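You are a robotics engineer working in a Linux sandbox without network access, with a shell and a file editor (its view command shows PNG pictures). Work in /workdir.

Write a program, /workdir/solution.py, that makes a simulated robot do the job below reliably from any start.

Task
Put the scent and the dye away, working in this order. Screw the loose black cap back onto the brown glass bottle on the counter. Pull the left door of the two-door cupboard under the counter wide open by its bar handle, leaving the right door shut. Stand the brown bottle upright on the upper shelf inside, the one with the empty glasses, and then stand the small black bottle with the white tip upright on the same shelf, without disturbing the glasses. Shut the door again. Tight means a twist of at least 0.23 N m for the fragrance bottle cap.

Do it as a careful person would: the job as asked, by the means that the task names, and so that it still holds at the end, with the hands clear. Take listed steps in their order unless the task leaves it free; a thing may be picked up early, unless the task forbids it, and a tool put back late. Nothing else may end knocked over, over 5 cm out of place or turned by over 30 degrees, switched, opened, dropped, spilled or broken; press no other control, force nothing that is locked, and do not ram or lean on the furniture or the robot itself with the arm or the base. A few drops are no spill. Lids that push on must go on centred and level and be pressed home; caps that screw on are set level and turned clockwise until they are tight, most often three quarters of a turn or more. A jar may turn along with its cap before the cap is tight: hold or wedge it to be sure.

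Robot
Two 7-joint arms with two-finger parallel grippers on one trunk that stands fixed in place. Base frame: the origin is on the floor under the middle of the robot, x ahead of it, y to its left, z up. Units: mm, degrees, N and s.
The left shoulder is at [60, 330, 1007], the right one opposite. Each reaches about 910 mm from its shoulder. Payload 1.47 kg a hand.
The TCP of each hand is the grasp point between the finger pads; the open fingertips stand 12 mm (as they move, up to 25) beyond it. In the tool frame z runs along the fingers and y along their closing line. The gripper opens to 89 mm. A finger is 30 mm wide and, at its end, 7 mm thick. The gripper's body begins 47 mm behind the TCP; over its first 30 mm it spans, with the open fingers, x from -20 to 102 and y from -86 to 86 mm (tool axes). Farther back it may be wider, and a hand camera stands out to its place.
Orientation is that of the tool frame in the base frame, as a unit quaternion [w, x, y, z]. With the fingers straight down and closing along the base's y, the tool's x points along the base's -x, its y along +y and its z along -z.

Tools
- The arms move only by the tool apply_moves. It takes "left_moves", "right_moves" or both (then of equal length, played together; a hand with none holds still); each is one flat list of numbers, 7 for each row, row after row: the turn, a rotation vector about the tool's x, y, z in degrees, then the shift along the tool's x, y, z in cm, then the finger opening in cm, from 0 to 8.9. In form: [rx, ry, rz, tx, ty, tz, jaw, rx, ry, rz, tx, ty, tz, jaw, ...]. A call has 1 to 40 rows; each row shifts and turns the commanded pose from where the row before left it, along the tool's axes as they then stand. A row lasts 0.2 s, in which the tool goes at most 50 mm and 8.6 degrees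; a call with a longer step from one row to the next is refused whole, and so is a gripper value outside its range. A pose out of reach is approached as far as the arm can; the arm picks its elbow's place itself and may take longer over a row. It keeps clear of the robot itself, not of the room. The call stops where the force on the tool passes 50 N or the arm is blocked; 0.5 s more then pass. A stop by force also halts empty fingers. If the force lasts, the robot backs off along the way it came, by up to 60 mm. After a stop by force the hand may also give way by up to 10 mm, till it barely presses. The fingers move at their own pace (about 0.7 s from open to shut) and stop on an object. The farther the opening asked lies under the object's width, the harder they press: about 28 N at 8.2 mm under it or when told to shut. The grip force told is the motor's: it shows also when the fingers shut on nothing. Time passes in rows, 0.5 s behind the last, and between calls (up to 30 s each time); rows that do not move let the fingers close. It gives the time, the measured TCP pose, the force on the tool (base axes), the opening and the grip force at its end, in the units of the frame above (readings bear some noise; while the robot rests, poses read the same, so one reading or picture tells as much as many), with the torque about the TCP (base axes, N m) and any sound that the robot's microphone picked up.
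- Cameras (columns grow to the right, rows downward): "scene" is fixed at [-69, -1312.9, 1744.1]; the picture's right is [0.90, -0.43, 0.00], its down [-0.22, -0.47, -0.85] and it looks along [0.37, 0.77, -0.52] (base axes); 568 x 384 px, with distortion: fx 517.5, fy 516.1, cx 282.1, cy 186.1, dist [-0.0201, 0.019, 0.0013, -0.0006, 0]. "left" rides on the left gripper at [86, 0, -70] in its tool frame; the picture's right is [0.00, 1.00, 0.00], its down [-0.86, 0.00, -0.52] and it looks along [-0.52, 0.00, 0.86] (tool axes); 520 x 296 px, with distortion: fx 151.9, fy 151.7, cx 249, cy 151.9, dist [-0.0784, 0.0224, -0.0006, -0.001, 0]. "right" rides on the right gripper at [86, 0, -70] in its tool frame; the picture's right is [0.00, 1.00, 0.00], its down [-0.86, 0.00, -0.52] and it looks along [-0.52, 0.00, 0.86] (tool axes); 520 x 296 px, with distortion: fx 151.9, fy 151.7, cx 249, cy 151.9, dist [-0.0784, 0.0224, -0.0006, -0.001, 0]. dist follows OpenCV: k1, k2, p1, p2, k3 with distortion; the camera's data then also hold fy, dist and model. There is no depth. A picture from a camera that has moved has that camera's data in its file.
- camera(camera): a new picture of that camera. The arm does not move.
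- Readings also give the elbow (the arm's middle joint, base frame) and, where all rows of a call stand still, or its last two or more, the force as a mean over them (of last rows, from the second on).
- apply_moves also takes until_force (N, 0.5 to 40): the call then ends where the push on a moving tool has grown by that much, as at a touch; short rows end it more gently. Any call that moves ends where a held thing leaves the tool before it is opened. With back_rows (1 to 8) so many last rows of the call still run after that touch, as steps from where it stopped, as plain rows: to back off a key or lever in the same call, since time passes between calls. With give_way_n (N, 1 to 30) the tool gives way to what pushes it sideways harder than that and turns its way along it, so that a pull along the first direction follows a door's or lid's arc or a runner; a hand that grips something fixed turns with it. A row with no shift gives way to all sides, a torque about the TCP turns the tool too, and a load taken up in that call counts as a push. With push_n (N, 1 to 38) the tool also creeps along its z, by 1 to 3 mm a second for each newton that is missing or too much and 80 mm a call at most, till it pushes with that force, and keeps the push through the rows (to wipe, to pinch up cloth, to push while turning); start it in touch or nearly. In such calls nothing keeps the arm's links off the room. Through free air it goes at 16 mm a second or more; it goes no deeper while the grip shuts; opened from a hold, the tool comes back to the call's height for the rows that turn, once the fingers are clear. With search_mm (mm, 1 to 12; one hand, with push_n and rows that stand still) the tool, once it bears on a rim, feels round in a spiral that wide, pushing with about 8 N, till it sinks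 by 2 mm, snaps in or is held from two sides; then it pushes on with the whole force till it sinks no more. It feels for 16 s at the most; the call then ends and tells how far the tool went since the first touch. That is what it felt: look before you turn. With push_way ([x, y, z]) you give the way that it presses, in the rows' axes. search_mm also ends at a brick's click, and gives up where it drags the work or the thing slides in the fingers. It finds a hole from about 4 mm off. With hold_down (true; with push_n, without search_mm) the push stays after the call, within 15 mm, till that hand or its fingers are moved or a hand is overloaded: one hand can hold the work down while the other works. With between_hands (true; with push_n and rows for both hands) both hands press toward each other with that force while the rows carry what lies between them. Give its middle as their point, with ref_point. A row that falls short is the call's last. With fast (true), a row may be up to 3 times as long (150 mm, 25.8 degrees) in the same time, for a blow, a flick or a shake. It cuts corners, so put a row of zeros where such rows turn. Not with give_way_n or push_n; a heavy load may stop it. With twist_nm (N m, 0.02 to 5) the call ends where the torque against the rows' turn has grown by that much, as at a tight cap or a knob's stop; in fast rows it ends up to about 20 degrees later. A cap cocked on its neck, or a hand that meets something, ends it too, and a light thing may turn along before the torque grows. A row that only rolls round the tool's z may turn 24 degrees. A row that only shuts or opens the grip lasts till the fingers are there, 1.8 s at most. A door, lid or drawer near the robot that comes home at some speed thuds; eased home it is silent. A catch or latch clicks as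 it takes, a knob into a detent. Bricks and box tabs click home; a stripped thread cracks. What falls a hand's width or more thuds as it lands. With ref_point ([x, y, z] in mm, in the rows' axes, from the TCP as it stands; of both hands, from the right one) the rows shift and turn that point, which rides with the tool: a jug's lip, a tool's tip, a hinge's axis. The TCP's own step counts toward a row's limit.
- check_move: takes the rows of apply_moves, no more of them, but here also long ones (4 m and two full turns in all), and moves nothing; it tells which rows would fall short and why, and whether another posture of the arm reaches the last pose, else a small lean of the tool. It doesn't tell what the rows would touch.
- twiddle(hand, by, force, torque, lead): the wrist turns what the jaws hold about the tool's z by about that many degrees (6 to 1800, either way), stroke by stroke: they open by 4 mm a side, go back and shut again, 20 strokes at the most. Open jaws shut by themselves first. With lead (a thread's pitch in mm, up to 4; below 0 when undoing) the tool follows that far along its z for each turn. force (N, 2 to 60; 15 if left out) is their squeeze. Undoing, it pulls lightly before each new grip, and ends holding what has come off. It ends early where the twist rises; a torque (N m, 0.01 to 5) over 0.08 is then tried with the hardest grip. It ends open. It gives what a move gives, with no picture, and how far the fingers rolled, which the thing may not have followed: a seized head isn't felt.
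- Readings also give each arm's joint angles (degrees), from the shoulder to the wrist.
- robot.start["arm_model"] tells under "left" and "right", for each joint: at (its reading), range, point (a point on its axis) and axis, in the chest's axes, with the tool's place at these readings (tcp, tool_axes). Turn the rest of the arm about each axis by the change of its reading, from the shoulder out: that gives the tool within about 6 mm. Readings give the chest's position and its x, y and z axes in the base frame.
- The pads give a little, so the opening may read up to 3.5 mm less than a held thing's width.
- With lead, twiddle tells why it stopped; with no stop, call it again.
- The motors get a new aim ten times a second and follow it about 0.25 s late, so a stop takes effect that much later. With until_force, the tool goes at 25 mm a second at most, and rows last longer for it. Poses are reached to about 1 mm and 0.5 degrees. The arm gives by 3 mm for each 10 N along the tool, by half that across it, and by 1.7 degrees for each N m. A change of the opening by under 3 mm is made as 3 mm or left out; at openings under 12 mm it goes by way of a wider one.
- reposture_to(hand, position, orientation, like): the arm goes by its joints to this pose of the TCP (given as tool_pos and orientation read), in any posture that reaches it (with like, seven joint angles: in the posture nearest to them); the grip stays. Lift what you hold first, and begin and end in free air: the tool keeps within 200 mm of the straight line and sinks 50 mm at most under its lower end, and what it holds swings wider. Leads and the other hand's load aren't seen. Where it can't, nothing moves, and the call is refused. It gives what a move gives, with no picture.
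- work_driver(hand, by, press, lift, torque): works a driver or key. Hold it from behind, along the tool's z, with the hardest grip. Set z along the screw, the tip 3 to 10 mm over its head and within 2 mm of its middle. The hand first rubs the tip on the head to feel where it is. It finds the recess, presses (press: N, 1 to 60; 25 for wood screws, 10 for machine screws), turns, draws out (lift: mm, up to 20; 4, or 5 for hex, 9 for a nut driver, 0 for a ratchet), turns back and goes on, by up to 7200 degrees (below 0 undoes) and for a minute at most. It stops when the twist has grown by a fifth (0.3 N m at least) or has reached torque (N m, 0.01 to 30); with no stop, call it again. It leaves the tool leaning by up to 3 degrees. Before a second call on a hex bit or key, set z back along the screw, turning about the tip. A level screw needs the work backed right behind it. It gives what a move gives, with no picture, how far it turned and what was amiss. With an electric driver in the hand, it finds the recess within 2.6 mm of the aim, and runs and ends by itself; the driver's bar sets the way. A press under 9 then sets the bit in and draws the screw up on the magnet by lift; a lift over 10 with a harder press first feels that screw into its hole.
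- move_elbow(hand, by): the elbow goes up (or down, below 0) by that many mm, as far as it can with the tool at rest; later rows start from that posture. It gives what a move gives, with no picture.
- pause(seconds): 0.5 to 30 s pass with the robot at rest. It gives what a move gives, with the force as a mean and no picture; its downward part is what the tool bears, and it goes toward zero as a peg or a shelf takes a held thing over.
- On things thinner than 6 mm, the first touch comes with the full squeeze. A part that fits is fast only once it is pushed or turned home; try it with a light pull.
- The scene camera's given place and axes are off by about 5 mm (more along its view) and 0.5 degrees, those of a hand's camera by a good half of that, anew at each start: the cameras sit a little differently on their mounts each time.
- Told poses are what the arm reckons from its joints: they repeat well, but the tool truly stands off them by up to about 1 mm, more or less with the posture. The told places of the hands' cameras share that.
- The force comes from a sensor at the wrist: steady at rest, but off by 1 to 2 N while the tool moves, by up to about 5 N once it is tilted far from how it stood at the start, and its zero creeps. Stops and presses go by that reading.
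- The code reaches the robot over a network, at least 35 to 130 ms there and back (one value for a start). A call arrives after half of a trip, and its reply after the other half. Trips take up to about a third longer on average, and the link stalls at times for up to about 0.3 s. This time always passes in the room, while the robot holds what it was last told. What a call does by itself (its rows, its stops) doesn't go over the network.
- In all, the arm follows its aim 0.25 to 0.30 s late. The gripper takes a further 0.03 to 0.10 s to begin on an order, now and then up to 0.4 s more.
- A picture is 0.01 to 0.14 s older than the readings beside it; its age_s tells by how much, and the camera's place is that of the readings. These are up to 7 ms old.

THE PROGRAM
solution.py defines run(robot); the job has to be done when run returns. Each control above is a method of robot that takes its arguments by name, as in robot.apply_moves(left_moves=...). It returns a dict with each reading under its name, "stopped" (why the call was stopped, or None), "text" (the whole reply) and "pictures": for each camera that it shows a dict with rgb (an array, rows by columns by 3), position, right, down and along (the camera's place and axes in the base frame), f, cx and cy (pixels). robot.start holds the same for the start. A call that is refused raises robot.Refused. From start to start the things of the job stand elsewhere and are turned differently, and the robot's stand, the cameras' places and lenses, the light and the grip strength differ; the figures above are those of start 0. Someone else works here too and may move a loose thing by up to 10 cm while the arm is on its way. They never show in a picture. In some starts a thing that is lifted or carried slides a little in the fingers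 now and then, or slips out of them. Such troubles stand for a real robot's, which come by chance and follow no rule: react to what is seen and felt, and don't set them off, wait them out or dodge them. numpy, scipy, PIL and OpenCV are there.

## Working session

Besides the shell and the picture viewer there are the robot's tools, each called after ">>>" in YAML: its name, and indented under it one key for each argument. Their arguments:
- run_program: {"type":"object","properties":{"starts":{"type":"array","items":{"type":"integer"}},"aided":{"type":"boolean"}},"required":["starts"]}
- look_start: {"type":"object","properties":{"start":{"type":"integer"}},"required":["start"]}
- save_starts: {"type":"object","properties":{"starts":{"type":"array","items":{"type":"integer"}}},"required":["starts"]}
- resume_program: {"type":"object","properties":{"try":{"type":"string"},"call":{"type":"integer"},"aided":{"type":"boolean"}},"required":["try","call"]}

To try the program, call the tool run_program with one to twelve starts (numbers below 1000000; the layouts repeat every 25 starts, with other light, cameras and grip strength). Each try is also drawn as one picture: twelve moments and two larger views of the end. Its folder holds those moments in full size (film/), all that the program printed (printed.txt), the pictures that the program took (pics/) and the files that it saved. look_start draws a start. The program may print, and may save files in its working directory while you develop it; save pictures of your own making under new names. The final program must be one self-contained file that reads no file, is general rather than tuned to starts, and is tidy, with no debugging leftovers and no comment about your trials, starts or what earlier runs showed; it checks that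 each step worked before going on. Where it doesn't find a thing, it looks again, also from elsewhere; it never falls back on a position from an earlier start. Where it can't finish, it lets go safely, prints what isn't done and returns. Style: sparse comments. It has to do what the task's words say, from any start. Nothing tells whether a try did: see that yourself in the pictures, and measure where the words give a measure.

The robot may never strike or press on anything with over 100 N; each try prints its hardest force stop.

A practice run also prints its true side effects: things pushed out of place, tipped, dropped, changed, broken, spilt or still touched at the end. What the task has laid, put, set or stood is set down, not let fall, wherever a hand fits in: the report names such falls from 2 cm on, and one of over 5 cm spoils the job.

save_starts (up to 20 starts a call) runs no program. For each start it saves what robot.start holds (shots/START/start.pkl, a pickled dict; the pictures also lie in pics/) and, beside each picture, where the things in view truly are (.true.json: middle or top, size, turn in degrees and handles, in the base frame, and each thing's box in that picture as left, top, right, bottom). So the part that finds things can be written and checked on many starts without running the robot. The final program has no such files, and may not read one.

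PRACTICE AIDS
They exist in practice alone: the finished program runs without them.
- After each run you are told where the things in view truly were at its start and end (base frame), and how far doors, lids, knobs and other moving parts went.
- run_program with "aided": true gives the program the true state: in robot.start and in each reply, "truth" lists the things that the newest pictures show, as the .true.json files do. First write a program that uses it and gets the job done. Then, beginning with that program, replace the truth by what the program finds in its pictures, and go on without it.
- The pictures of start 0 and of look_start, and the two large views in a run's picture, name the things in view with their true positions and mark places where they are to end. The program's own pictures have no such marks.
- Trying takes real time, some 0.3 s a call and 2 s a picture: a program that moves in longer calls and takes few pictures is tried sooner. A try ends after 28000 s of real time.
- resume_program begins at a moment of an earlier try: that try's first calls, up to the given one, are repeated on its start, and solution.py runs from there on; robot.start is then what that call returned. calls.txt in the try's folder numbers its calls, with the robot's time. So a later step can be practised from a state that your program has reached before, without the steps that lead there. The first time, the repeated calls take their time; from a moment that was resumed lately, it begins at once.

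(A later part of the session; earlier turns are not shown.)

```bash
cd /workdir; cat dev/src/f_job.py
```

```text
# Above the bottle's foot: the cap's lower edge on the rim and in the neck, and the TCP that grips the cap.
RIM, SEATED, CAP_GRIP = 100., 90., 115.
TWIST, STROKE, THREAD = .33, 70., 310.
DOOR_DOUBT, TRIES = 6., 7
# Ways to work the door: the tool's turn off the door's normal, the share of the door's turn that it follows,
# its roll, its first and last pitch, and where it touches.
Pull = namedtuple('Pull', 'skew follow roll first last z share')
Push = namedtuple('Push', 'skew follow roll first last v')


def rolled(pose, by):
    return pose[0], pose[1] @ rot_z(by)


def eased(first, last, count):
    return first + (last - first) * (1 - np.cos(np.linspace(0, np.pi, count))) / 2


class Job(Workplace):
    """The steps of the task; each raises Trouble where it cannot be sure that it worked."""

    def __init__(self, robot):
        super().__init__(robot)
        self.screwer, self.centred, self.doubtful = None, False, set()

    def centring_plans(self, hand, name):
        """Plans to grip a thing from above twice, the second time crosswise."""
        candidates = []
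        for yaw in range(0, 360, 15):
            for turn in (-90, 90):
                pose = grasp(name, self.where(name), yaw, 90)
                last = rolled(pose, turn)
                way_out = chain([pose, last, raised(last, HOVER - pose[0][2])], (6, 2))
                candidates.append((0, turn, way_in(pose) + way_out[1:]))
        spaces = [self.space(hand, JAW[name])] * 4 + [self.space(hand, JAW[name], [name])] * 10
        return self.plans(hand, candidates, spaces, self.space(hand, JAW[name], roof=True))

    def centre(self, hand, name):
        """Push a thing onto the tool's axis with two crosswise grips, which tells its place exactly; ends gripping."""
        plan = self.close_in(name, lambda: self.centring_plans(hand, name))
        self.shut_on(hand, name)
        first = self.body.pose(hand)
        self.body.grip(hand, JAW[name])
        self.roll(hand, plan.tag)
        self.shut_on(hand, name)
        second = self.body.pose(hand)
        across = np.array([first[1][:2, 1], second[1][:2, 1]])
        self.things[name] = np.r_[np.linalg.solve(across, (across * [first[0][:2], second[0][:2]]).sum(1)), TOP]

    def roll(self, hand, by, pace=22., **feel):
        count = int(abs(by) / pace) + 1
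        stopped = self.body.rows(hand, [[0, 0, by / count, 0, 0, 0]] * count, **feel)
        if stopped and not feel:
            raise Trouble(f'the {hand} hand was stopped ({stopped})')
        return stopped

    def let_go(self, hand, jaw, height):
        self.body.grip(hand, jaw)
        p, R = self.body.pose(hand)
        self.go(hand, [(np.r_[p[:2], height], R)])

    def arrange(self):
        """Bring bottle and cap to where the screwing hand can work on them from above."""
        hand = self.screwer
        helper, bottle, cap = OTHER[hand], self.where('bottle'), self.where('cap')

        def for_bottle(feet):
            near, far = self.reach_of(hand, feet), self.reach_of(helper, feet)
            return (6 * ramp(near, 630, 680) + 3 * ramp(near, 480, 380) + 2.5 * ramp(far, 800, 870) + far / 1000
                    + np.linalg.norm(feet - bottle, axis=-1) / 800)

        def for_cap(feet):
            return 6 * ramp(self.reach_of(hand, feet), 615, 680) + np.linalg.norm(feet - cap, axis=-1) / 400

        self.park(helper)
        gain = for_bottle(bottle) + self.crowding('bottle', bottle[None])[0] - self.spots('bottle', for_bottle)[0][0]
        if gain > 1.5 or not self.cupboard.bears(bottle, 30) or not self.centring_plans(hand, 'bottle'):
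            self.fetch('bottle', for_bottle)
        self.park(helper)
        if not self.centring_plans(hand, 'cap'):
            self.fetch('cap', for_cap)
        self.park(helper)

    def centre_bottle(self):
        self.centre(self.screwer, 'bottle')
        self.let_go(self.screwer, JAW['bottle'], HOVER + 10)
        self.centred = True

    def see_unmoved(self):
        foot = self.where('bottle')
        if not self.look(self.screwer, 'bottle'):
            raise Trouble('things have been moved')
        self.things['bottle'] = foot

    def threading_plans(self, hand, load):
        """Plans to bring the cap over the neck, wind the wrist back (by the tag) and turn the cap in."""
        foot, R = self.where('bottle'), self.body.pose(hand)[1]

        def on_neck(yaw, height):
            return foot + height * UP - aim(yaw, 90) @ load.foot, aim(yaw, 90)

        candidates = []
        for turn in range(-180, 180, 20):
            for back in np.linspace(0, THREAD, 11):
                yaw = bearing(R[:, 0]) + turn
                rolls = np.r_[np.linspace(0, back, 10), np.linspace(back, back - THREAD, 11)[1:]]
                path = [on_neck(yaw, RIM + 30)] + [on_neck(yaw + roll, SEATED) for roll in rolls]
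                candidates.append((abs(turn) / 90, back, path))
        return self.plans(hand, candidates, [self.space(hand, JAW['cap'], ['bottle'])] * 21,
                          self.space(hand, JAW['cap'], load=load))

    def take_cap(self):
        hand = self.screwer = min(HANDS, key=lambda hand: self.reach_of(hand, self.where('cap')))
        self.arrange()
        self.centre_bottle()
        foot = self.things['bottle']
        self.centre(hand, 'cap')
        if self.things['bottle'] is not foot:
            raise Trouble('the bottle has been moved')
        pose, cap = self.body.pose(hand), self.things['cap']
        self.lift(hand, 'cap')
        self.load[hand].foot = pose[1].T @ (cap - pose[0])
        self.go(hand, [raised(pose, RIM + 30)])

    def start_cap(self):
        """Set the cap level on the neck and turn it in as far as the loose bottle stays put."""
        if 'cap' not in self.loose:
            return
        lost = self.screwer and 'cap' not in self.things  # then it may lie on the neck
        if lost:
            self.centre_bottle()
            self.body.jaw[self.screwer] = JAW['cap']
        else:
            self.take_cap()
        hand = self.screwer
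        load = self.load[hand] or held('cap', 90)
        plan = self.approach(self.threading_plans(hand, load), 'to the neck')
        self.see_unmoved()
        base = raised(plan.path[1], -SEATED)
        self.go(hand, [raised(base, RIM + 14)], 15)
        self.body.rest()
        idle = self.body.force(hand), self.body.torque(hand)
        if lost:
            self.go(hand, [raised(base, SEATED + 2)], 15)
            self.shut_on(hand, 'cap')
            self.load[hand] = load
            self.go(hand, [raised(base, SEATED + 7)])
            self.body.rest()
        self.seat(hand, *base, idle)
        self.load[hand] = None
        self.loose.remove('cap')
        self.things['bottle'] = np.r_[self.body.pose(hand)[0][:2], TOP]
        self.let_go(hand, JAW['cap'], plan.path[1][0][2])
        self.roll(hand, -plan.tag)
        self.shut_on(hand, 'cap')
        self.roll(hand, THREAD, 14, push_n=9.)
        self.things['bottle'] = np.r_[self.body.pose(hand)[0][:2], TOP]
        self.let_go(hand, JAW['cap'], HOVER + 10)

    def seat(self, hand, base, R, idle):
        """Lower the cap till a light pull finds it in the neck. On the rim, the torque tells where the neck is."""
        def lower():
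            self.still_held(hand)
            bears_bottle = idle[0][2] - self.body.force(hand)[2] > .7
            height = self.body.pose(hand)[0][2] - base[2]
            touched = self.body.shift(hand, (SEATED - 14 - height) * UP, 2.2, until_force=3.)
            self.still_held(hand)
            return touched, bears_bottle

        places = base[:2] + np.mgrid[-4:4:.1, -4:4:.1].reshape(2, -1).T
        doubt = np.linalg.norm(places - base[:2], axis=1) / .7
        for _ in range(16):
            touched, bears_bottle = lower()
            if not touched:
                break
            if bears_bottle:
                return
            self.body.rows(hand, [[0, 0, 0, 0, 0, 3]] + [[0] * 6] * 4)
            push, turn = self.body.force(hand)[2] - idle[0][2], self.body.torque(hand) - idle[1]
            if push > 1.5:
                off = self.body.pose(hand)[0][:2] - places
                apart = np.linalg.norm(off, axis=1, keepdims=True)
                side = np.array([turn[1], -turn[0]]) * 100 / push
                doubt += np.minimum(((off / (apart + .1) - side) ** 2).sum(1), 3) + 2 * ramp(apart[:, 0], .55, .25)
                chance = np.exp(doubt.min() - doubt)
                step = chance @ places / chance.sum() - self.body.pose(hand)[0][:2]
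                self.body.rows(hand, [[0, 0, 0, 0, 0, -6], [0] * 6, [0, 0, 0, *(np.r_[step, 0] @ R)]] + [[0] * 6] * 4)
        self.go(hand, [(base + (RIM + 14) * UP, R)])
        self.body.rest()
        if not all(lower()):
            self.go(hand, [(base + (RIM + 30) * UP, R)])
            raise Trouble('the cap did not sink onto the neck')

    def holding_plans(self, hand, foot, other, grips):
        """Plans to hold the bottle at foot from the side, under the other hand."""
        candidates = []
        for yaw, pitch, height in grips:
            pose = foot + height * UP, aim(yaw, pitch)
            stops = [raised(backed(pose, 170), 110), backed(pose, 110), pose]
            candidates.append((0, (yaw, pitch, height), chain(stops, (3, 3))))
        spaces = [self.space(hand, JAW['bottle'], ['bottle'], other=other)] * 7
        return self.plans(hand, candidates, spaces, self.space(hand, JAW['bottle'], roof=True, other=other))

    def meeting(self, foot, load=None):
        """A grip for the helping hand on the bottle at foot, and plans for the screwing hand's strokes beside it."""
        hand, helper = self.screwer, OTHER[self.screwer]
        arm, top = self.body.arms[hand], foot + CAP_GRIP * UP
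        bare = Space(arm, 0, [])
        over = arm.solve(self.body.joints(hand), top, self.body.pose(hand)[1], 10)[0]
        toward = bearing(foot - self.body.arms[helper].shoulder)
        grips = [(toward + turn, pitch, height)
                 for turn in range(-70, 71, 10) for pitch in (3, 8, 13, 18) for height in (32, 42)]
        tried = set()
        for hold in self.holding_plans(helper, foot, bare.balls(over)[:bare.first_palm], grips):
            if hold.tag not in tried and len(tried) < 8:
                tried.add(hold.tag)
                other = Space(self.body.arms[helper], JAW['bottle'], []).balls(hold.joints[-1])
                candidates = [(0, None, [(top + 50 * UP * (not load), aim(yaw, 90))] +
                               [(top, aim(yaw - turn, 90)) for turn in np.linspace(0, STROKE, 6)])
                              for yaw in hold.tag[0] + STROKE / 2 + np.arange(-30, 31, 15)]
                strokes = self.plans(hand, candidates, [self.space(hand, 38, ['bottle'], other=other)] * 7,
                                     self.space(hand, JAW['cap'], load=load))
                if strokes:
                    return hold.tag, strokes
        return None, []

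    def tighten_cap(self):
        """Hold the bottle with the other hand and turn the cap tight; out of that hand's reach, bring it nearer."""
        hand, helper = self.screwer, OTHER[self.screwer]
        if not self.centred:
            self.centre_bottle()
        foot = home = self.where('bottle')
        grip, strokes = self.meeting(foot)
        if grip:
            self.body.jaw[hand] = 38.
            self.down_to_cap(strokes)
        else:
            self.lift_by_cap(hand)
            shoulder = self.body.arms[helper].shoulder
            for distance in (840, 790, 720, 640):
                share = min(distance / self.reach_of(helper, home), 1)
                foot = np.r_[(shoulder + (home - shoulder) * share)[:2], TOP + CARRY]
                grip, strokes = self.meeting(foot, self.load[hand])
                if grip:
                    break
            self.approach(strokes, 'to the other hand')
        self.body.jaw[helper] = JAW['bottle']
        hold = self.approach(self.holding_plans(helper, foot, self.balls(hand), [grip]), 'to hold the bottle')
        self.reach_in(helper, hold.path[3::3])
        self.shut_on(helper, 'bottle')
        try:
            self.turn_tight(hand)
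        finally:
            self.body.grip(helper, JAW['bottle'])
            self.go(helper, hold.path[3::-3])
            if self.load[hand]:
                self.put_down(hand)
            else:
                self.let_go(hand, 38, HOVER + 10)

    def down_to_cap(self, plans):
        plan = self.approach(plans, 'to the cap')
        self.see_unmoved()
        self.reach_in(plan.hand, plan.path[1:2])

    def lift_by_cap(self, hand):
        top = self.where('bottle') + CAP_GRIP * UP
        candidates = [(0, None, [(top + 55 * UP, aim(yaw, 90)), (top, aim(yaw, 90))]) for yaw in range(0, 360, 15)]
        self.body.jaw[hand] = JAW['cap']
        space = self.space(hand, JAW['cap'], ['bottle'])
        self.down_to_cap(self.plans(hand, candidates, [space] * 2, space))
        self.shut_on(hand, 'cap')
        self.lift(hand, 'bottle')

    def turn_tight(self, hand):
        """Turn by strokes till the cap resists, then by small steps till it bears the twist; ends gripping it."""
        self.body.rest()
        idle, start = self.body.torque(hand)[2], self.body.pose(hand)[1]
        for _ in range(12):
            self.shut_on(hand, 'cap')
            stopped = self.roll(hand, STROKE - 24, 5, twist_nm=.18)
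            if stopped or self.body.torque(hand)[2] - idle > .12:
                for _ in range(8):
                    self.body.rows(hand, [[0, 0, 3, 0, 0, 0]] + [[0] * 6] * 3)
                    if self.body.torque(hand)[2] - idle > TWIST:
                        return
            self.body.grip(hand, 38)
            self.roll(hand, np.degrees(turn_between(self.body.pose(hand)[1], start) @ start[:, 2]))
        self.shut_on(hand, 'cap')
        raise Trouble('the cap does not get tight')

    def door_axes(self, door, way, pitch):
        return aim(self.cupboard.yaw + way.skew - way.follow * door, pitch, way.roll)

    def bar_pose(self, door, pull, pitch):
        R = self.door_axes(door, pull, pitch)
        return self.cupboard.at(BAR_U, BAR_V, pull.z, door) - 6 * R[:, 2], R

    def pulling_plans(self, hand, end):
        """Plans to pull the door by its bar to the angle end, with a steeper grip from some share of the way on."""
        pulls = [Pull(0, 1, roll, first, last, 819, share) for first in (24, 33, 42) for last in (45, 60, 75, 88)
                 for roll in (0, 180) for share in (.2, .4)]
        pulls += [Pull(skew, follow, roll, first, last, 765, .4) for skew in range(-45, 46, 15)
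                  for follow in (0, .3, .6, 1) for first, last in ((20, 20), (40, 40), (40, 52)) for roll in (0, 180)]
        plans = []
        for share in (.2, .4):
            shares = np.r_[np.linspace(0, share, 4), share, share, np.linspace(share, 1, 7)]
            angles = self.door + (end - self.door) * shares
            candidates = []
            for pull in (pull for pull in pulls if pull.share == share):
                arc = [self.bar_pose(angle, pull, pitch) for angle, pitch in
                       zip(angles, np.interp(range(len(angles)), (3, 6), (pull.first, pull.last)))]
                candidates.append((0, pull, between(backed(arc[0], 165), arc[0], 3) + arc[1:] + [backed(arc[-1], 70)]))
            spaces = [self.space(hand, BAR_JAW, ['bar'], door=angle) for angle in (self.door, self.door, *angles, end)]
            plans += self.plans(hand, candidates, spaces, self.space(hand, BAR_JAW, roof=True))
        return plans

    def door_plans(self, planner, goal, jaw):
        """The plans of a hand that takes the door to the goal angle with ease, or else part of the way; and how far."""
        bar = self.cupboard.at(BAR_U, BAR_V, 0)
        hands = sorted(HANDS, key=lambda hand: self.reach_of(hand, bar) + 150 * (hand == 'left'))  # it swings left
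        for share in (1, .93, .75, .55, .35):
            for hand in hands:
                self.park(OTHER[hand])
                end = self.door + (goal - self.door) * share
                plans = planner(hand, end)
                if any(plan.cost < 3 or share < .5 for plan in plans):
                    self.body.jaw[hand] = jaw
                    return plans, end
        raise NoWay('no way was found to move the door')

    def see_handles(self, hand):
        """Place the cupboard exactly by its handles; tells whether they were about where thought."""
        seen = find_handles(self.view(hand), self.cupboard)
        if seen is None:
            raise Trouble('the handles were not seen')
        shift, self.cupboard = np.linalg.norm(seen.hinge - self.cupboard.hinge), seen
        return shift < 12

    def feel_bar(self, hand):
        if not 7 < self.body.width(hand) < 17:
            raise Trouble('the bar is not in the fingers')

    def pull(self, hand, pull, end):
        """Grip the bar, which shows its place exactly, and take it round the hinge."""
        self.go(hand, [backed(self.bar_pose(self.door, pull, pull.first), 110)])
        for pitch, share in ((pull.first, pull.share), (pull.last, 1))[pull.first == pull.last:]:
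            self.go(hand, [self.bar_pose(self.door, pull, pitch)], 22)
            aimed = self.body.pose(hand)
            self.body.grip(hand, 0)
            self.feel_bar(hand)
            self.cupboard.hinge += (self.body.pose(hand)[0] - aimed[0]) @ aimed[1][:, 1] * aimed[1][:, 1] * (1, 1, 0)
            last = self.door + (end - self.door) * share
            free = min(last, self.cupboard.widest(8))
            arc = [self.bar_pose(angle, pull, pitch) for angle in eased(self.door, free, int(12 + 8 * share))]
            try:
                self.go(hand, arc, 45, aimed=aimed)
                if free < last:
                    self.body.move(hand, [self.bar_pose(last, pull, pitch)], 3, until_force=4.)
            finally:
                p, R = self.body.pose(hand)
                self.door = (bearing((BAR_U, BAR_V)) - bearing(self.cupboard.local(p + 6 * R[:, 2])) + 90) % 360 - 90
            self.feel_bar(hand)
            self.body.grip(hand, BAR_JAW)
        self.go(hand, [backed(self.body.pose(hand), 70)])

    def open_door(self):
        if not self.setbacks:
            self.cupboard = find_cupboard(self.views) or self.cupboard
        elif self.door and not isinstance(self.trouble, NoWay):
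            self.shut_door()  # its angle is in doubt
        for _ in range(8):
            goal = min(self.cupboard.widest(-4), 88)
            if self.door > goal - 7:
                return
            plans, end = self.door_plans(self.pulling_plans, goal, BAR_JAW)
            plan = self.approach(plans, 'to the handle')
            if self.door or self.see_handles(plan.hand):
                self.pull(plan.hand, plan.tag, end)
        raise Trouble('the door did not open')

    def push_pose(self, door, push):
        """The pose in which the shut fingers' tips touch the door's face."""
        open_by = ramp(door, 5, 45)
        R = self.door_axes(door, push, push.last + (push.first - push.last) * open_by)
        inward = rot_z(self.cupboard.yaw - door)[:, 0]
        reach = max(inward @ R @ (x, y, tip_reach(0)) for x in (-15, 15) for y in (-7, 7))
        return self.cupboard.at(0, push.v, 790 + 60 * open_by, door) - reach * inward, R

    def pushing_plans(self, hand, end):
        pushes = [Push(skew, follow, roll, first, last, v) for skew in (-30, 0, 30) for follow in (.4, 1)
                  for roll in (0, 180) for first in (30, 50, 70, 88) for last in (15, 38) for v in (-200, -290)]
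        angles = np.r_[self.door + DOOR_DOUBT + 6, np.linspace(self.door, end, 10)]
        candidates = []
        for push in pushes:
            arc = [self.push_pose(angle, push) for angle in angles]
            candidates.append((0, push, arc + [backed(arc[-1], 90)]))
        travel = self.space(hand, 0, roof=True)
        travel.fixed += self.cupboard.door_blocks(self.door + DOOR_DOUBT)
        spaces = [self.space(hand, 0, ['door'], door=angle) for angle in (*angles[1:], end)]
        return self.plans(hand, candidates, [travel] + spaces, travel)

    def shut_door(self):
        """Push the door home with the fingertips, slowly at first and last, till it stands firm in its frame."""
        for _ in range(5):
            plans, end = self.door_plans(self.pushing_plans, 0, 0.)
            plan = self.approach(plans, 'to the door')
            hand, push = plan.hand, plan.tag
            self.body.grip(hand, 0)
            arc = [self.push_pose(angle, push) for angle in eased(self.door + DOOR_DOUBT + 6, max(end, 5), 36)]
            try:
                self.go(hand, arc)
            finally:
                tips = self.cupboard.local(backed(self.body.pose(hand), -25)[0])
                self.door = np.clip(-90 - bearing(tips), 1, 94)
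            home = self.push_pose(0, push)
            firm = not end and self.body.move(hand, [home, self.push_pose(-6, push)], 4, until_force=10.)
            if firm and self.cupboard.local(self.body.pose(hand)[0])[0] > self.cupboard.local(home[0])[0] - 9:
                self.door = 0.
            self.go(hand, [backed(self.body.pose(hand), 90)])
            if not self.door:
                return
        raise Trouble('the door did not shut')

    def shelving_plans(self, hand, load, R):
        def cost(u, v):  # the bottle leaves room for the dye
            return (load.name == 'bottle') * (.6 - abs(v + 215) / 170 + .3 * (u < 110)) + .2 * (u < 90)

        spots = [(cost(u, v), self.cupboard.at(u, v, SHELF)) for v in range(-115, -316, -40) for u in (75, 105, 135)]
        turns = self.cupboard.yaw - bearing(R[:, 2]) + np.arange(-45, 46, 9)
        return self.setting_plans(hand, load, R, spots, turns, True)

    def stowing_grasps(self, name, shelvings):
        """Grasp plans, rated also by how well the thing goes on from there along the shelving plans of their pitch."""
        rated = []
        hand = next(iter(shelvings.values()))[0].hand
        grasps = self.grasp_plans(hand, name, shelvings, lambda pitch: max(pitch - 24, 0) / 20)
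        for pitch, goals in shelvings.items():
            plans = [plan for plan in grasps if plan.tag == pitch]
            if plans:
                paths = [goals[i].path for i in RNG.integers(len(goals), size=3 * len(plans))]
                q = np.repeat([plan.joints[-1] for plan in plans], 3, 0)
                costs = onward_cost(goals[0].spaces, paths, q, goals[0].travel).reshape(-1, 3).min(1)
                apart = np.linalg.norm((q[::3, None] - [goal.joints[0] for goal in goals]) * JOINT_WEIGHT, axis=2)
                costs = np.minimum(costs, (apart * .7 + [goal.cost for goal in goals]).min(1))
                rated += [plan._replace(cost=plan.cost + cost) for plan, cost in zip(plans, costs)]
        return rated

    def stow(self, name):
        """Stand a thing on the upper shelf."""
        if name not in self.loose:
            return
        self.where(name)
        shelvings = {}
        for hand in sorted(HANDS, key=lambda hand: self.reach_of(hand, self.cupboard.at(0, -DOOR_WIDTH, 0))):
            if not shelvings:
                shelver = hand
                self.park(OTHER[hand])
                for pitch in SIDE_PITCHES:
                    plans = self.shelving_plans(hand, held(name, pitch), aim(0, pitch))
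                    if plans:
                        shelvings[pitch] = plans
        if not shelvings:
            raise NoWay('no way was found onto the shelf')

        def planner():
            return self.stowing_grasps(name, shelvings)

        if not planner():
            self.fetch(name, lambda feet: np.abs(self.reach_of(shelver, feet) - 680) / 60)
            self.park(OTHER[shelver])
        self.take(name, planner)
        self.set_down(shelver, lambda: self.shelving_plans(shelver, self.load[shelver], self.body.pose(shelver)[1]))
        self.loose.remove(name)

    def withdraw(self, hand):
        """Open an empty hand and draw it back into free air."""
        if self.body.jaw[hand] < 30:
            self.body.grip(hand, min(self.body.width(hand) + 25, 89))
        space, pose = self.space(hand, self.body.jaw[hand], [*self.things, 'bar', 'door']), self.body.pose(hand)
        if self.space(hand, self.body.jaw[hand], roof=True).gaps(self.body.joints(hand)).min() < 15:
            back, level = backed(pose, 75), pose[1][:, 2] * (1, 1, 0)
            ends = [raised(back, max(HOVER - back[0][2], 20)), (back[0] - 170 * level, back[1]), backed(pose, 120)]
            P, R = stacked([between(back, end, 6) for end in ends])
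            room = [space.hand_gap(*way).min() for way in zip(P, R)]
            self.go(hand, [back, ends[np.argmax(room + P[:, -1, 2] / 20)]], 20)

    def clear_hands(self):
        """Put down what the hands hold and draw them back."""
        for hand in sorted(HANDS, key=lambda hand: self.load[hand] is not None):
            for _ in range(3):
                if self.holds(hand):
                    self.attempt(self.put_down, hand)
            if self.holds(hand) and not self.body.shift(hand, -60 * UP, 4, until_force=4.):
                raise Trouble(f'the {self.load[hand].name} could not be put down')
            load, (p, R), self.load[hand] = self.load[hand], self.body.pose(hand), None
            self.withdraw(hand)
            if load:
                self.left_at[load.name] = p + R @ load.foot
                self.see_shelved(hand, load.name)

    def see_shelved(self, hand, name):
        """Count a thing as put away that left the fingers just over the shelf and stands there."""
        foot = self.left_at[name]
        if foot[2] < SHELF + 50 and self.cupboard.local(foot)[0] > 50:
            foot = np.r_[foot[:2], SHELF]
            off, share = self.view(hand).find_upright(name, foot, (30, 30, 3))
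            if share > CLEAR_OUTLINE + .1:
                self.things[name] = foot + off
                self.loose.remove(name)

    def recover(self):
        self.centred = False
        stuck = isinstance(self.trouble, NoWay)
        if not stuck:
            self.doubtful.add(self.handled)
        self.clear_hands()
        self.left_at.update(self.things)
        self.survey()
        if stuck:
            self.make_room()
        for name in self.standing():
            if name in self.left_at and (name in self.doubtful or name not in self.things):
                self.right(name)
                self.doubtful.discard(name)


def run(robot):
    job = Job(robot)
    steps = [('finding the things', lambda: job.survey(robot.start['pictures'])),
             ('setting the cap on', job.start_cap), ('tightening the cap', job.tighten_cap),
             ('opening the door', job.open_door), ('shelving the brown bottle', lambda: job.stow('bottle')),
             ('shelving the dye', lambda: job.stow('dye')), ('shutting the door', job.shut_door)]
    for number, (_, step) in enumerate(steps):
        for job.setbacks in range(TRIES):
            if job.attempt(step):
                break
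            if job.setbacks == TRIES - 1 or not job.cupboard:
                if job.cupboard:
                    job.attempt(job.clear_hands)
                print('Not done: ' + ', '.join(name for name, _ in steps[number:]) + '.')
                return
            for _ in range(4):
                if job.attempt(job.recover) or isinstance(job.trouble, Missing):
                    break
    print('Done.')
```

```bash
cd /workdir; cat dev/src/e_work.py
```

```text
OTHER = {'left': 'right', 'right': 'left'}
JAW = {'bottle': 76., 'dye': 58., 'cap': 48.}
SAFE_LEAN = {'bottle': 17., 'dye': 11., 'cap': 30.}
BAR_JAW = 42.
OVERLOOK = np.array([60., 0., -170.])  # the TCP from a point in the middle of the hand camera's picture
SIDE_PITCHES = (12, 20, 28, 36, 44)
Plan = namedtuple('Plan', 'cost hand tag path joints lead spaces travel')


class NoWay(Trouble):
    """No clear way was found for the arm."""


class Missing(Trouble):
    """A thing was not found."""


def raised(pose, by):
    return pose[0] + by * UP, pose[1]


def backed(pose, by):
    return pose[0] - by * pose[1][:, 2], pose[1]


def chain(poses, counts):
    """The poses with so many steps from each to the next."""
    return poses[:1] + [pose for a, b, n in zip(poses, poses[1:], counts) for pose in between(a, b, n)]


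def grasp(name, foot, yaw, pitch):
    R = aim(yaw, pitch)
    if name == 'cap':
        return foot + 3.5 * UP + 15 * R[2, 0] * (UP + rot_z(yaw)[:, 0]) - 24.5 * R[:, 2], R
    return foot + (SIZE[name][1] - 38 if pitch > 60 else .4 * SIZE[name][1]) * UP, R


def held(name, pitch):
    """A thing as the load of a hand that has grasped it at this pitch."""
    p, R = grasp(name, np.zeros(3), 0, pitch)
    return Load(name, -R.T @ p, R.T @ UP)


def farthest(pitch):
    """How far from its shoulder a hand works on the counter at this pitch."""
    return 910 - 2.6 * pitch


def way_in(pose):
    """From above down to a grasp on the counter, in six poses."""
    before = backed(pose, 80)
    return chain([raised(before, max(HOVER - before[0][2], 0)), before, pose], (3, 2))


class Workplace:
    """What is known of the room, and the ways of looking, reaching, taking and setting down in it."""

    def __init__(self, robot):
        self.body = Body(robot)
        self.cupboard, self.door, self.clutter = None, 0., []
        self.things, self.load = {}, dict.fromkeys(HANDS)
        self.loose, self.left_at, self.handled = ['bottle', 'dye', 'cap'], {}, None
        self.views, self.setbacks, self.trouble = [], 0, None

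    def view(self, camera, pictures=None):
        pictures = pictures or self.body.robot.camera(camera=camera)['pictures']
        balls = []
        for hand in HANDS:
            p, R = self.body.pose(hand)
            space = Space(self.body.arms[hand], self.body.width(hand), [], load=self.load[hand])
            own = np.vstack([space.hand, [(0, y, -64, 24) for y in range(-40, 41, 10)]])
            balls += [space.balls(self.body.joints(hand))[:space.first_palm], np.c_[p + own[:, :3] @ R.T, own[:, 3]]]
        return View(pictures[camera], np.vstack(balls))

    def standing(self):
        carried = [load.name for load in self.load.values() if load]
        return [name for name in self.loose if name not in carried]

    def survey(self, pictures=None):
        """Find the counter and what stands on it with all cameras, from other places too where need be."""
        views = [self.view(camera, pictures) for camera in ('scene', *HANDS)]
        for hand, ahead in ((None, 0), ('right', 420), ('left', 420), ('right', 600), ('left', 600)):
            if hand and self.cupboard:
                self.attempt(self.hover, hand, ahead)
            elif hand:
                self.body.rows(hand, [[0, 0, 15 if ahead < 500 else -15, 0, 0, 0]] * 2)
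            if hand:
                views += [self.view(hand), self.view('scene')]
            self.cupboard = self.cupboard or find_cupboard(views)
            if self.cupboard:
                things = find_things(views, self.cupboard, self.standing())
                self.things.update(things)
                if len(things) == len(self.standing()):
                    break
        if not self.cupboard:
            raise Trouble('the counter was not found')
        if not self.views:
            self.views, self.clutter = views, find_clutter(views, self.cupboard, things)
        for name in set(self.standing()) - set(things):
            self.things.pop(name, None)

    def where(self, name):
        if name not in self.things:
            raise Missing(f'the {name} was not found')
        return self.things[name]

    def look(self, hand, wanted, again=True):
        """Update the things from a hand's camera; tells whether all still stand about where they were thought."""
        view, still = self.view(hand), True
        if view.at[2] > HOVER and not self.door:
            self.views.append(view)
        for name, fits in view.sightings(self.standing(), self.cupboard, self.things).items():
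            old, ends = self.things.get(name), np.array([25 * CIRCLE, 25 * CIRCLE + SIZE[name][1] * UP])
            fits = [foot for fit, foot in fits if fit > CHANCE_FIT[name] + .12 and np.linalg.norm(foot - view.at) < 520
                    and (old is None or np.linalg.norm(foot - old) < 135)
                    and (name == wanted or view.shows(foot + ends))]
            if name == wanted == 'cap' and not fits:  # in a glare it looks light, but its outline shows
                off, share = view.find_upright(name, old, (14, 14, 1))
                fits = [old + off * (1, 1, 0)] if share > CHANCE_FIT[name] + .1 else []
            if fits:
                foot, clear = fits[0], True
                if name != 'cap' and (name == wanted or view.tells_apart(foot, old)):
                    play = 14 if name == wanted else 26
                    off, share = view.find_upright(self.shape(name), foot, (play, play, 1))
                    clear = share > CLEAR_OUTLINE
                    foot = foot + off * (1, 1, 0) * clear
                moved = view.tells_apart(foot, old) and (clear or name == wanted)
                if moved or name == wanted:
                    self.things[name] = foot
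                still &= not moved
            elif name == wanted and again:
                pose = self.body.pose(hand)
                self.go(hand, [raised(backed(pose, 50), 20)])
                still &= self.look(hand, wanted, False)
                self.go(hand, [pose])
                break
            elif name == wanted:
                raise Trouble(f'the {name} is not where it was')
        return still

    def space(self, hand, jaw, touch=(), load=None, door=None, roof=False, other=None):
        """The room as this arm meets it; its fingers may touch the things named."""
        door = self.door if door is None else door
        blocks = self.cupboard.blocks() + self.cupboard.door_blocks(door, touch) + self.clutter
        for name, foot in self.things.items():
            if not (load and load.name == name):
                margin = 0 if name in touch else 5
                blocks += [post(foot, radius + margin, height, name in touch) for radius, height in BULK[name]]
        if roof:
            blocks.append(self.cupboard.box(TOP_U, TOP_V, (TOP, TOP + 100)))
        if other is None:
            other = self.balls(OTHER[hand])
        return Space(self.body.arms[hand], jaw, blocks, other, load)

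    def balls(self, hand):
        space = Space(self.body.arms[hand], self.body.width(hand), [], load=self.load[hand])
        return space.balls(self.body.joints(hand))

    def plans(self, hand, candidates, spaces, travel):
        """Ranked plans for candidates of the form (extra cost, tag, tool path)."""
        if not candidates:
            return []
        extra, tags, paths = zip(*candidates)
        return [Plan(cost, hand, tags[i], paths[i], joints, lead, spaces, travel)
                for cost, i, joints, lead in options(spaces, paths, extra, self.body.joints(hand), travel)]

    def approach(self, plans, purpose):
        """Bring the hand to the beginning of the best plan that has a clear way to it."""
        plans = sorted(plans, key=lambda plan: plan.cost + RNG.normal(0, .25 * self.setbacks))
        for plan in plans[:2] + [plan for plan in plans[2:] if plan.lead][:6] + plans[2:40:10]:
            if plan.lead:
                if not rehearse(plan.travel, self.body.joints(plan.hand), plan.lead):
                    continue
                self.go(plan.hand, thinned([self.body.pose(plan.hand)] + plan.lead), 45)
                if self.arrived(plan):
                    return plan
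            for _ in range(3):
                way = route(plan.travel, self.body.joints(plan.hand), plan.joints[0])
                if way is None:
                    break
                if self.body.follow(plan.hand, way, plan.travel):
                    self.go(plan.hand, plan.path[:1], 45)
                    if self.arrived(plan):
                        return plan
        raise NoWay(f'no way was found {purpose}')

    def arrived(self, plan):
        """Whether the plan can be run from the arm's true posture."""
        q = self.body.joints(plan.hand)
        as_planned = np.abs(q - plan.joints[0]).max() < np.radians(4.5)
        return self.body.reached(plan.hand, plan.path[0][0]) and (
            as_planned or len(drive(plan.spaces, *stacked([plan.path]), q[None])[0]) > 0)

    def go(self, hand, poses, step=30., **how):
        if self.body.move(hand, poses, step, **how):
            raise Trouble(f"the {hand} hand was stopped ({self.body.now['stopped']})")

    def reach_in(self, hand, poses):
        """Bring the open fingers round a thing."""
        idle = self.body.force(hand)
        self.go(hand, poses, 22)
        if np.linalg.norm(self.body.force(hand) - idle) > 10:
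            raise Trouble(f'the {hand} hand met something')

    def attempt(self, action, *arguments):
        try:
            action(*arguments)
            return True
        except Trouble as trouble:
            print(f'Trouble: {trouble}.')
            self.trouble = trouble
            return False

    def hover(self, hand, ahead):
        """Hold the hand high, so far from its shoulder toward the counter."""
        shoulder, space = self.body.arms[hand].shoulder, self.space(hand, 89, roof=True)
        to = rot_z(bearing(self.cupboard.at(100, -280, 0) - shoulder))[:, 0]
        candidates = [(0, None, [(shoulder + ahead * to + 170 * UP, aim(bearing(to), pitch, roll))])
                      for pitch in (60, 75) for roll in (0, 150, 180, 210)]
        self.body.jaw[hand] = 89.
        self.approach(self.plans(hand, candidates, [space], space), 'to look over the counter')

    def park(self, hand):
        """Put an idle hand out of the other's way."""
        shoulder = self.body.arms[hand].shoulder
        spot = shoulder + (250, np.sign(shoulder[1]) * 40, 240)
        if np.linalg.norm(self.body.pose(hand)[0] - spot) > 110:
            space = self.space(hand, self.body.jaw[hand], roof=True)
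            candidates = [(abs(shift) / 200, None, [(spot + (0, shift, 0), aim(yaw, pitch, roll))])
                          for shift in (-70, 0, 70) for yaw in (-40, 0, 40)
                          for pitch in (50, 70, 90) for roll in range(0, 360, 90)]
            self.approach(self.plans(hand, candidates, [space], space), f'to park the {hand} hand')

    def grasp_plans(self, hand, name, pitches, extra):
        """Plans to grasp a thing from all sides, tagged with their pitch; extra gives the cost of a pitch."""
        foot = self.where(name)
        toward = bearing(foot - self.body.arms[hand].shoulder)
        candidates = [(extra(pitch), pitch, way_in(grasp(name, foot, toward + turn, pitch)))
                      for pitch in pitches for turn in (range(-180, 180, 10) if pitch == 90 else range(-80, 81, 10))]
        spaces = [self.space(hand, JAW[name])] * 4 + [self.space(hand, JAW[name], [name])] * 2
        return self.plans(hand, candidates, spaces, self.space(hand, JAW[name], roof=True))

    def close_in(self, name, planner):
        """Go down to a thing by the best of the planner's plans, looking on the way; gives that plan."""
        for _ in range(6):
            foot, plans = self.where(name), planner()
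            for hand in {plan.hand for plan in plans}:
                self.body.jaw[hand] = JAW[name]
            plan = self.approach(plans, f'to the {name}')
            if not self.look(plan.hand, name):
                continue
            if plan.path[5][1][2, 2] > -.8:
                self.go(plan.hand, [(p + self.things[name] - foot, R) for p, R in plan.path[3:4]])
                if not self.look(plan.hand, name):
                    self.go(plan.hand, plan.path[:1])
                    continue
            plan = plan._replace(path=[(p + self.things[name] - foot, R) for p, R in plan.path])
            self.reach_in(plan.hand, plan.path[5:6])
            return plan
        raise Trouble(f'the {name} kept moving')

    def shut_on(self, hand, name):
        self.handled, width = name, self.body.grip(hand, 0)
        if not -5 < width - 2 * SIZE[name][0] < 3:
            raise Trouble(f'the {name} was not gripped (opening {width} mm)')

    def shape(self, name):
        return 'open bottle' if name == 'bottle' and 'cap' in self.loose else name

    def lift(self, hand, name):
        """Take the gripped thing as the hand's load, raise it a little and see that it has come along."""
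        p, R = self.body.pose(hand)
        load = Load(name, R.T @ (self.things[name] - p) * (1, 0, 1), R.T @ UP)
        if name != 'cap':
            off, share = self.view(hand).find_upright(self.shape(name), p + R @ load.foot, (7, 7, 7))
            if share < CLEAR_OUTLINE:
                raise Trouble(f'the {name} sits badly in the fingers')
            load.seen_off = R.T @ off
        self.load[hand] = load
        del self.things[name]
        self.go(hand, [raised((p, R), CARRY)], 12)
        self.inspect(hand)
        if np.linalg.norm(load.foot - load.gripped[0]) > 12 or load.lean(R) > 9:
            raise Trouble(f'the {name} slid in the fingers')

    def holds(self, hand):
        return self.load[hand] is not None and self.body.width(hand) > 18

    def still_held(self, hand):
        if not self.holds(hand):
            raise Trouble(f'the {self.load[hand].name} slipped out of the fingers')

    def inspect(self, hand):
        """Look how the load sits in the fingers; tells whether that is still about as thought."""
        load, (p, R) = self.load[hand], self.body.pose(hand)
        self.still_held(hand)
        if load.seen_off is None:
            return True

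        def poses(slips):
            feet, ups = load.slid(slips)
            return p + (feet + load.seen_off) @ R.T, ups @ R.T

        limits = (-2, -14, -1, -2), (48, 34, 1, 2)
        slips, share = self.view(hand).fit_outline(self.shape(load.name), poses, *limits, 1500)
        foot, up = load.slid(slips)
        if share < CLEAR_OUTLINE or np.linalg.norm(foot - load.foot) < 5 and up @ load.up > np.cos(np.radians(3.5)):
            return True
        load.foot, load.up = foot, up
        return False

    def take(self, name, planner):
        hand = self.close_in(name, planner).hand
        self.shut_on(hand, name)
        self.lift(hand, name)
        return hand

    def setting_plans(self, hand, load, R, spots, turns, shelf=False):
        """Plans to set a load, now held at R, down at one of the spots (extra cost, foot), turned by one of turns."""
        candidates, R = [], load.levelled(R)
        for extra, foot in spots:
            for turn in turns:
                down = foot - rot_z(turn) @ R @ load.foot, rot_z(turn) @ R
                ahead = rot_z(bearing(down[1][:, 2]))[:, 0]
                for front in (80, 140) * shelf:
                    depth = (self.cupboard.local(foot)[0] + front) / (ahead @ rot_z(self.cupboard.yaw)[:, 0])
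                    entry = down[0] + 40 * UP - min(depth, 290) * ahead, down[1]
                    stops = [entry, raised(down, 30), down, backed(down, 70), raised(entry, 20)]
                    candidates.append((extra, foot, chain(stops, (5, 1, 2, 4))))
                if not shelf:
                    candidates.append((extra, foot, [raised(down, CARRY)] + way_in(down)[::-1]))
        loaded, free = self.space(hand, 2 * SIZE[load.name][0], load=load), self.space(hand, JAW[load.name])
        return self.plans(hand, candidates, [loaded] * (6 if shelf else 1) + [free] * (7 if shelf else 6), loaded)

    def set_down(self, hand, planner):
        """Carry the hand's load to its place, lower it till it stands, let go, draw back and see it stand."""
        load = self.load[hand]
        for _ in range(4):
            plan = self.approach(planner(), f'to set the {load.name} down')
            if self.inspect(hand):
                break
        else:
            raise Trouble(f'the {load.name} keeps sliding')
        down = int(np.argmin([p[2] for p, _ in plan.path]))
        if down > 1:
            self.go(hand, [plan.path[down - 1]], 35)
        foot = self.stand_up(hand, plan.tag[2])
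        self.body.grip(hand, JAW[load.name])
        self.load[hand], self.things[load.name] = None, foot
        stands = load.name == 'cap'
        for pose in (backed(self.body.pose(hand), 70), plan.path[-1]):
            self.go(hand, [pose])
            stands = stands or self.view(hand).find_upright(self.shape(load.name), foot, (10, 10, 5))[1] > CLEAR_OUTLINE
        if not stands:
            self.left_at[load.name] = self.things.pop(load.name)
            raise Trouble(f'the {load.name} is not seen standing')

    def stand_up(self, hand, ground):
        """Lower the load till it touches the ground, righting it where it has tilted; gives its foot."""
        load = self.load[hand]
        for tries_left in (3, 2, 1, 0):
            p, R = self.body.pose(hand)
            touched = self.body.shift(hand, (ground - 20 - (p + R @ load.foot)[2]) * UP, 4, until_force=4.)
            self.inspect(hand)
            p, R = self.body.pose(hand)
            foot = np.r_[(p + R @ load.foot)[:2], ground]
            if not touched or (p + R @ load.foot)[2] > ground + 30:
                raise Trouble(f'the {load.name} found no ground')
            if load.lean(R) < 5.5 or not tries_left:
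                break
            ways = [[raised((p, R), 8), (foot + 14 * UP - M @ load.foot, M), (foot - M @ load.foot, M)]
                    for M in (load.levelled(R, share) for share in (1, .6, .3))]
            ways = [way for way in ways if rehearse(self.space(hand, JAW[load.name]), self.body.joints(hand), way)]
            if not ways:
                break
            self.go(hand, ways[0][:2], 15)
        if load.lean(R) > SAFE_LEAN[load.name]:
            raise Trouble(f'the {load.name} leans too far to stand')
        return foot

    def spots(self, name, merit, also=()):
        """The best free places on the counter as (cost, foot); merit gives the cost of places for the purpose."""
        grid = self.cupboard.at(np.arange(TOP_U[0] + 45, 200, 15.)[:, None], np.arange(-690, 200, 20.), TOP)
        feet = np.vstack([*grid, *also])
        cost = merit(feet) + self.crowding(name, feet)
        best = []
        for i in np.argsort(cost):
            if len(best) < 8 and all(np.linalg.norm(feet[i] - foot) > 35 for _, foot in best):
                best.append((cost[i], feet[i]))
        return best

    def crowding(self, name, feet):
        others = [post(foot, *SIZE[other]) for other, foot in self.things.items() if other != name]
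        room = distance_to(feet + 5 * UP, others + self.clutter + [self.cupboard.box((588, 600), TOP_V, (0, 2000))])
        return 3 * ramp(room, 135, 60) + 20 * (room < 50) + ramp(self.cupboard.local(feet)[:, 0] - TOP_U[0], 65, 15)

    def reach_of(self, hand, feet):
        return np.linalg.norm((feet - self.body.arms[hand].shoulder)[..., :2], axis=-1)

    def least_reach(self, feet):
        return np.min([self.reach_of(hand, feet) for hand in HANDS], 0)

    def put_on_counter(self, hand, merit, also=(), turns=range(-60, 61, 10)):
        load, R = self.load[hand], self.body.pose(hand)[1]
        spots = self.spots(load.name, merit, also)
        self.set_down(hand, lambda: self.setting_plans(hand, load, R, spots, turns))

    def put_down(self, hand):
        """Put the load on the counter, right below if there is room."""
        p, R = self.body.pose(hand)
        below = np.r_[(p + R @ self.load[hand].foot)[:2], TOP]
        limit = farthest(np.degrees(np.arctan2(-R[2, 2], np.hypot(*R[:2, 2]))))

        def merit(feet):
            way = np.linalg.norm(feet - below, axis=-1)
            return way / 200 + (way > 1) * (4 + 6 * ramp(self.reach_of(hand, feet), limit - 70, limit))

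        self.put_on_counter(hand, merit, [below] if self.cupboard.bears(below, 24) else [])

    def fetch(self, name, merit):
        """Bring a thing to a better place on the counter, with whichever hand can."""
        old = self.where(name)

        def elsewhere(feet):
            return merit(feet) + 2 * (np.linalg.norm(feet - old, axis=-1) < 25)

        spot = self.spots(name, elsewhere)[0][1]
        hands = [hand for hand in HANDS if max(self.reach_of(hand, np.array([spot, old]))) < 890]
        pitches = (90, 76, 62) if name == 'cap' else (*SIDE_PITCHES, 90)

        def fitting(hand):
            far = self.reach_of(hand, spot)
            return lambda pitch: 5 * (far > farthest(pitch)) + (name == 'cap') * (90 - pitch) / 50

        def planner():
            return [plan for hand in hands for plan in self.grasp_plans(hand, name, pitches, fitting(hand))]

        self.put_on_counter(self.take(name, planner), elsewhere)

    def make_room(self):
        """Move one of the things that stand close together to a free place."""
        for name in (name for name in ('dye', 'bottle', 'cap') if name in self.standing() and name in self.things):
            foot = self.things[name]

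            def merit(feet):
                return np.linalg.norm(feet - foot, axis=-1) / 400 + 6 * ramp(self.least_reach(feet), 640, 720)

            if any(0 < np.linalg.norm(other - foot) < 125 for other in self.things.values()):
                if self.attempt(self.fetch, name, merit):
                    break
                self.clear_hands()

    def by_either_hand(self, place, name, planner):
        """Approach by the plans of the nearer hand, or else of the other."""
        for hand in sorted(HANDS, key=lambda hand: self.reach_of(hand, place)):
            self.park(OTHER[hand])
            plans = planner(hand)
            if plans:
                self.body.jaw[hand] = JAW[name]
                return self.approach(plans, f'to the {name}')
        raise NoWay(f'no way was found to the {name}')

    def overlook(self, name, place, pitches):
        """A view of the place from a hand at one of the pitches, the first if it can."""
        def planner(hand):
            space = self.space(hand, JAW[name], roof=True)
            axes = [(.75 * rank, aim(yaw, pitch)) for rank, pitch in enumerate(pitches) for yaw in range(0, 360, 15)]
            return self.plans(hand, [(extra, None, [(np.r_[place[:2], TOP] + R @ OVERLOOK, R)]) for extra, R in axes],
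                              [space], space)

        return self.view(self.by_either_hand(place, name, planner).hand)

    def see_lie(self, name, place):
        """Look down on a thing that may have fallen near the place; gives its middle and up direction, or None."""
        for _ in range(3):
            view = self.overlook(name, place, (59, 45, 30))
            lie = view.find_lie(name, self.shape(name), place, self.cupboard, self.things)
            if lie is None or np.linalg.norm((lie[0] - place)[:2]) < 30:
                break
            place = lie[0]
        if lie and name == 'cap' and lie[1][2]:
            foot = np.r_[lie[0][:2], TOP]
            return lie[0], -UP if self.overlook(name, foot, (82, 34)).shows_hollow(foot) else UP
        return lie

    def tipping_plans(self, hand, name, middle, up):
        """Plans to grip a fallen thing for a quarter turn about the closing line; the tag is the side that comes up."""
        if name != 'cap':
            middle, offset = middle - 8 * up, (0, 0, SIZE[name][0] * 1.5 - 38)
            grips = [(abs(pitch - 114) / 15, bearing(up), pitch) for pitch in range(84, 135, 10)]
        elif up[2]:
            offset, grips = (4.5, 0, -22), [(0, yaw, 100) for yaw in range(0, 360, 15)]
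        else:
            offset, grips = (9, 0, -18), [(turn / 30, bearing(up) + turn, 100) for turn in (0, 180)]
        candidates = [(extra, rot_z(yaw)[:, 0], way_in((middle + aim(yaw, pitch) @ offset, aim(yaw, pitch))))
                      for extra, yaw, pitch in grips]
        return self.plans(hand, candidates, [self.space(hand, JAW[name])] * 6, self.space(hand, JAW[name], roof=True))

    def tip(self, name, middle, up):
        """Give a fallen thing a quarter turn and set it down where the hand has room; gives its new up direction."""
        plan = self.by_either_hand(middle, name, lambda hand: self.tipping_plans(hand, name, middle, up))
        hand, rising = plan.hand, plan.tag
        self.reach_in(hand, plan.path[3::2])
        self.shut_on(hand, name)
        p, R = self.body.pose(hand)
        foot = middle - rising * (SIZE[name][0] if up[2] else SIZE[name][1] / 2)
        self.load[hand] = Load(name, R.T @ (foot - p) * (1, 0, 1), R.T @ rising)
        self.go(hand, [raised((p, R), CARRY + 20 * (name != 'cap'))], 12)

        def merit(feet):
            inward = self.cupboard.local(feet)[:, 0] - TOP_U[0]
            way = np.linalg.norm(feet - middle, axis=-1)
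            return np.abs(self.reach_of(hand, feet) - 590) / 80 + 4 * (inward > 65) + way / 600

        self.put_on_counter(hand, merit, turns=range(-180, 180, 15))
        return self.body.pose(hand)[1] @ R.T @ up

    def right(self, name):
        """Find a thing that may have fallen, and turn it till it stands upright."""
        places = [place for place in (self.things.pop(name, None), self.left_at[name]) if place is not None]
        expected = places[0]
        for _ in range(7):
            middle, up = next(filter(None, (self.see_lie(name, place) for place in places)), (None, None))
            if middle is None:
                raise Missing(f'the {name} was not found')
            self.left_at[name] = middle
            if up[2] > 0:
                self.things[name] = np.r_[middle[:2], TOP]
                return
            if name == 'cap' and self.least_reach(middle) > 660:
                self.things[name] = np.r_[middle[:2], TOP]
                self.fetch(name, lambda feet: np.abs(self.least_reach(feet) - 590) / 80)
            else:
                alike = name == 'cap' and not up[2]  # the ends of a lying cap look alike from above
                expected = self.tip(name, middle, -up if alike and up @ expected < 0 else up)
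            places = [self.things.pop(name)]
        raise Trouble(f'the {name} could not be stood up')
```

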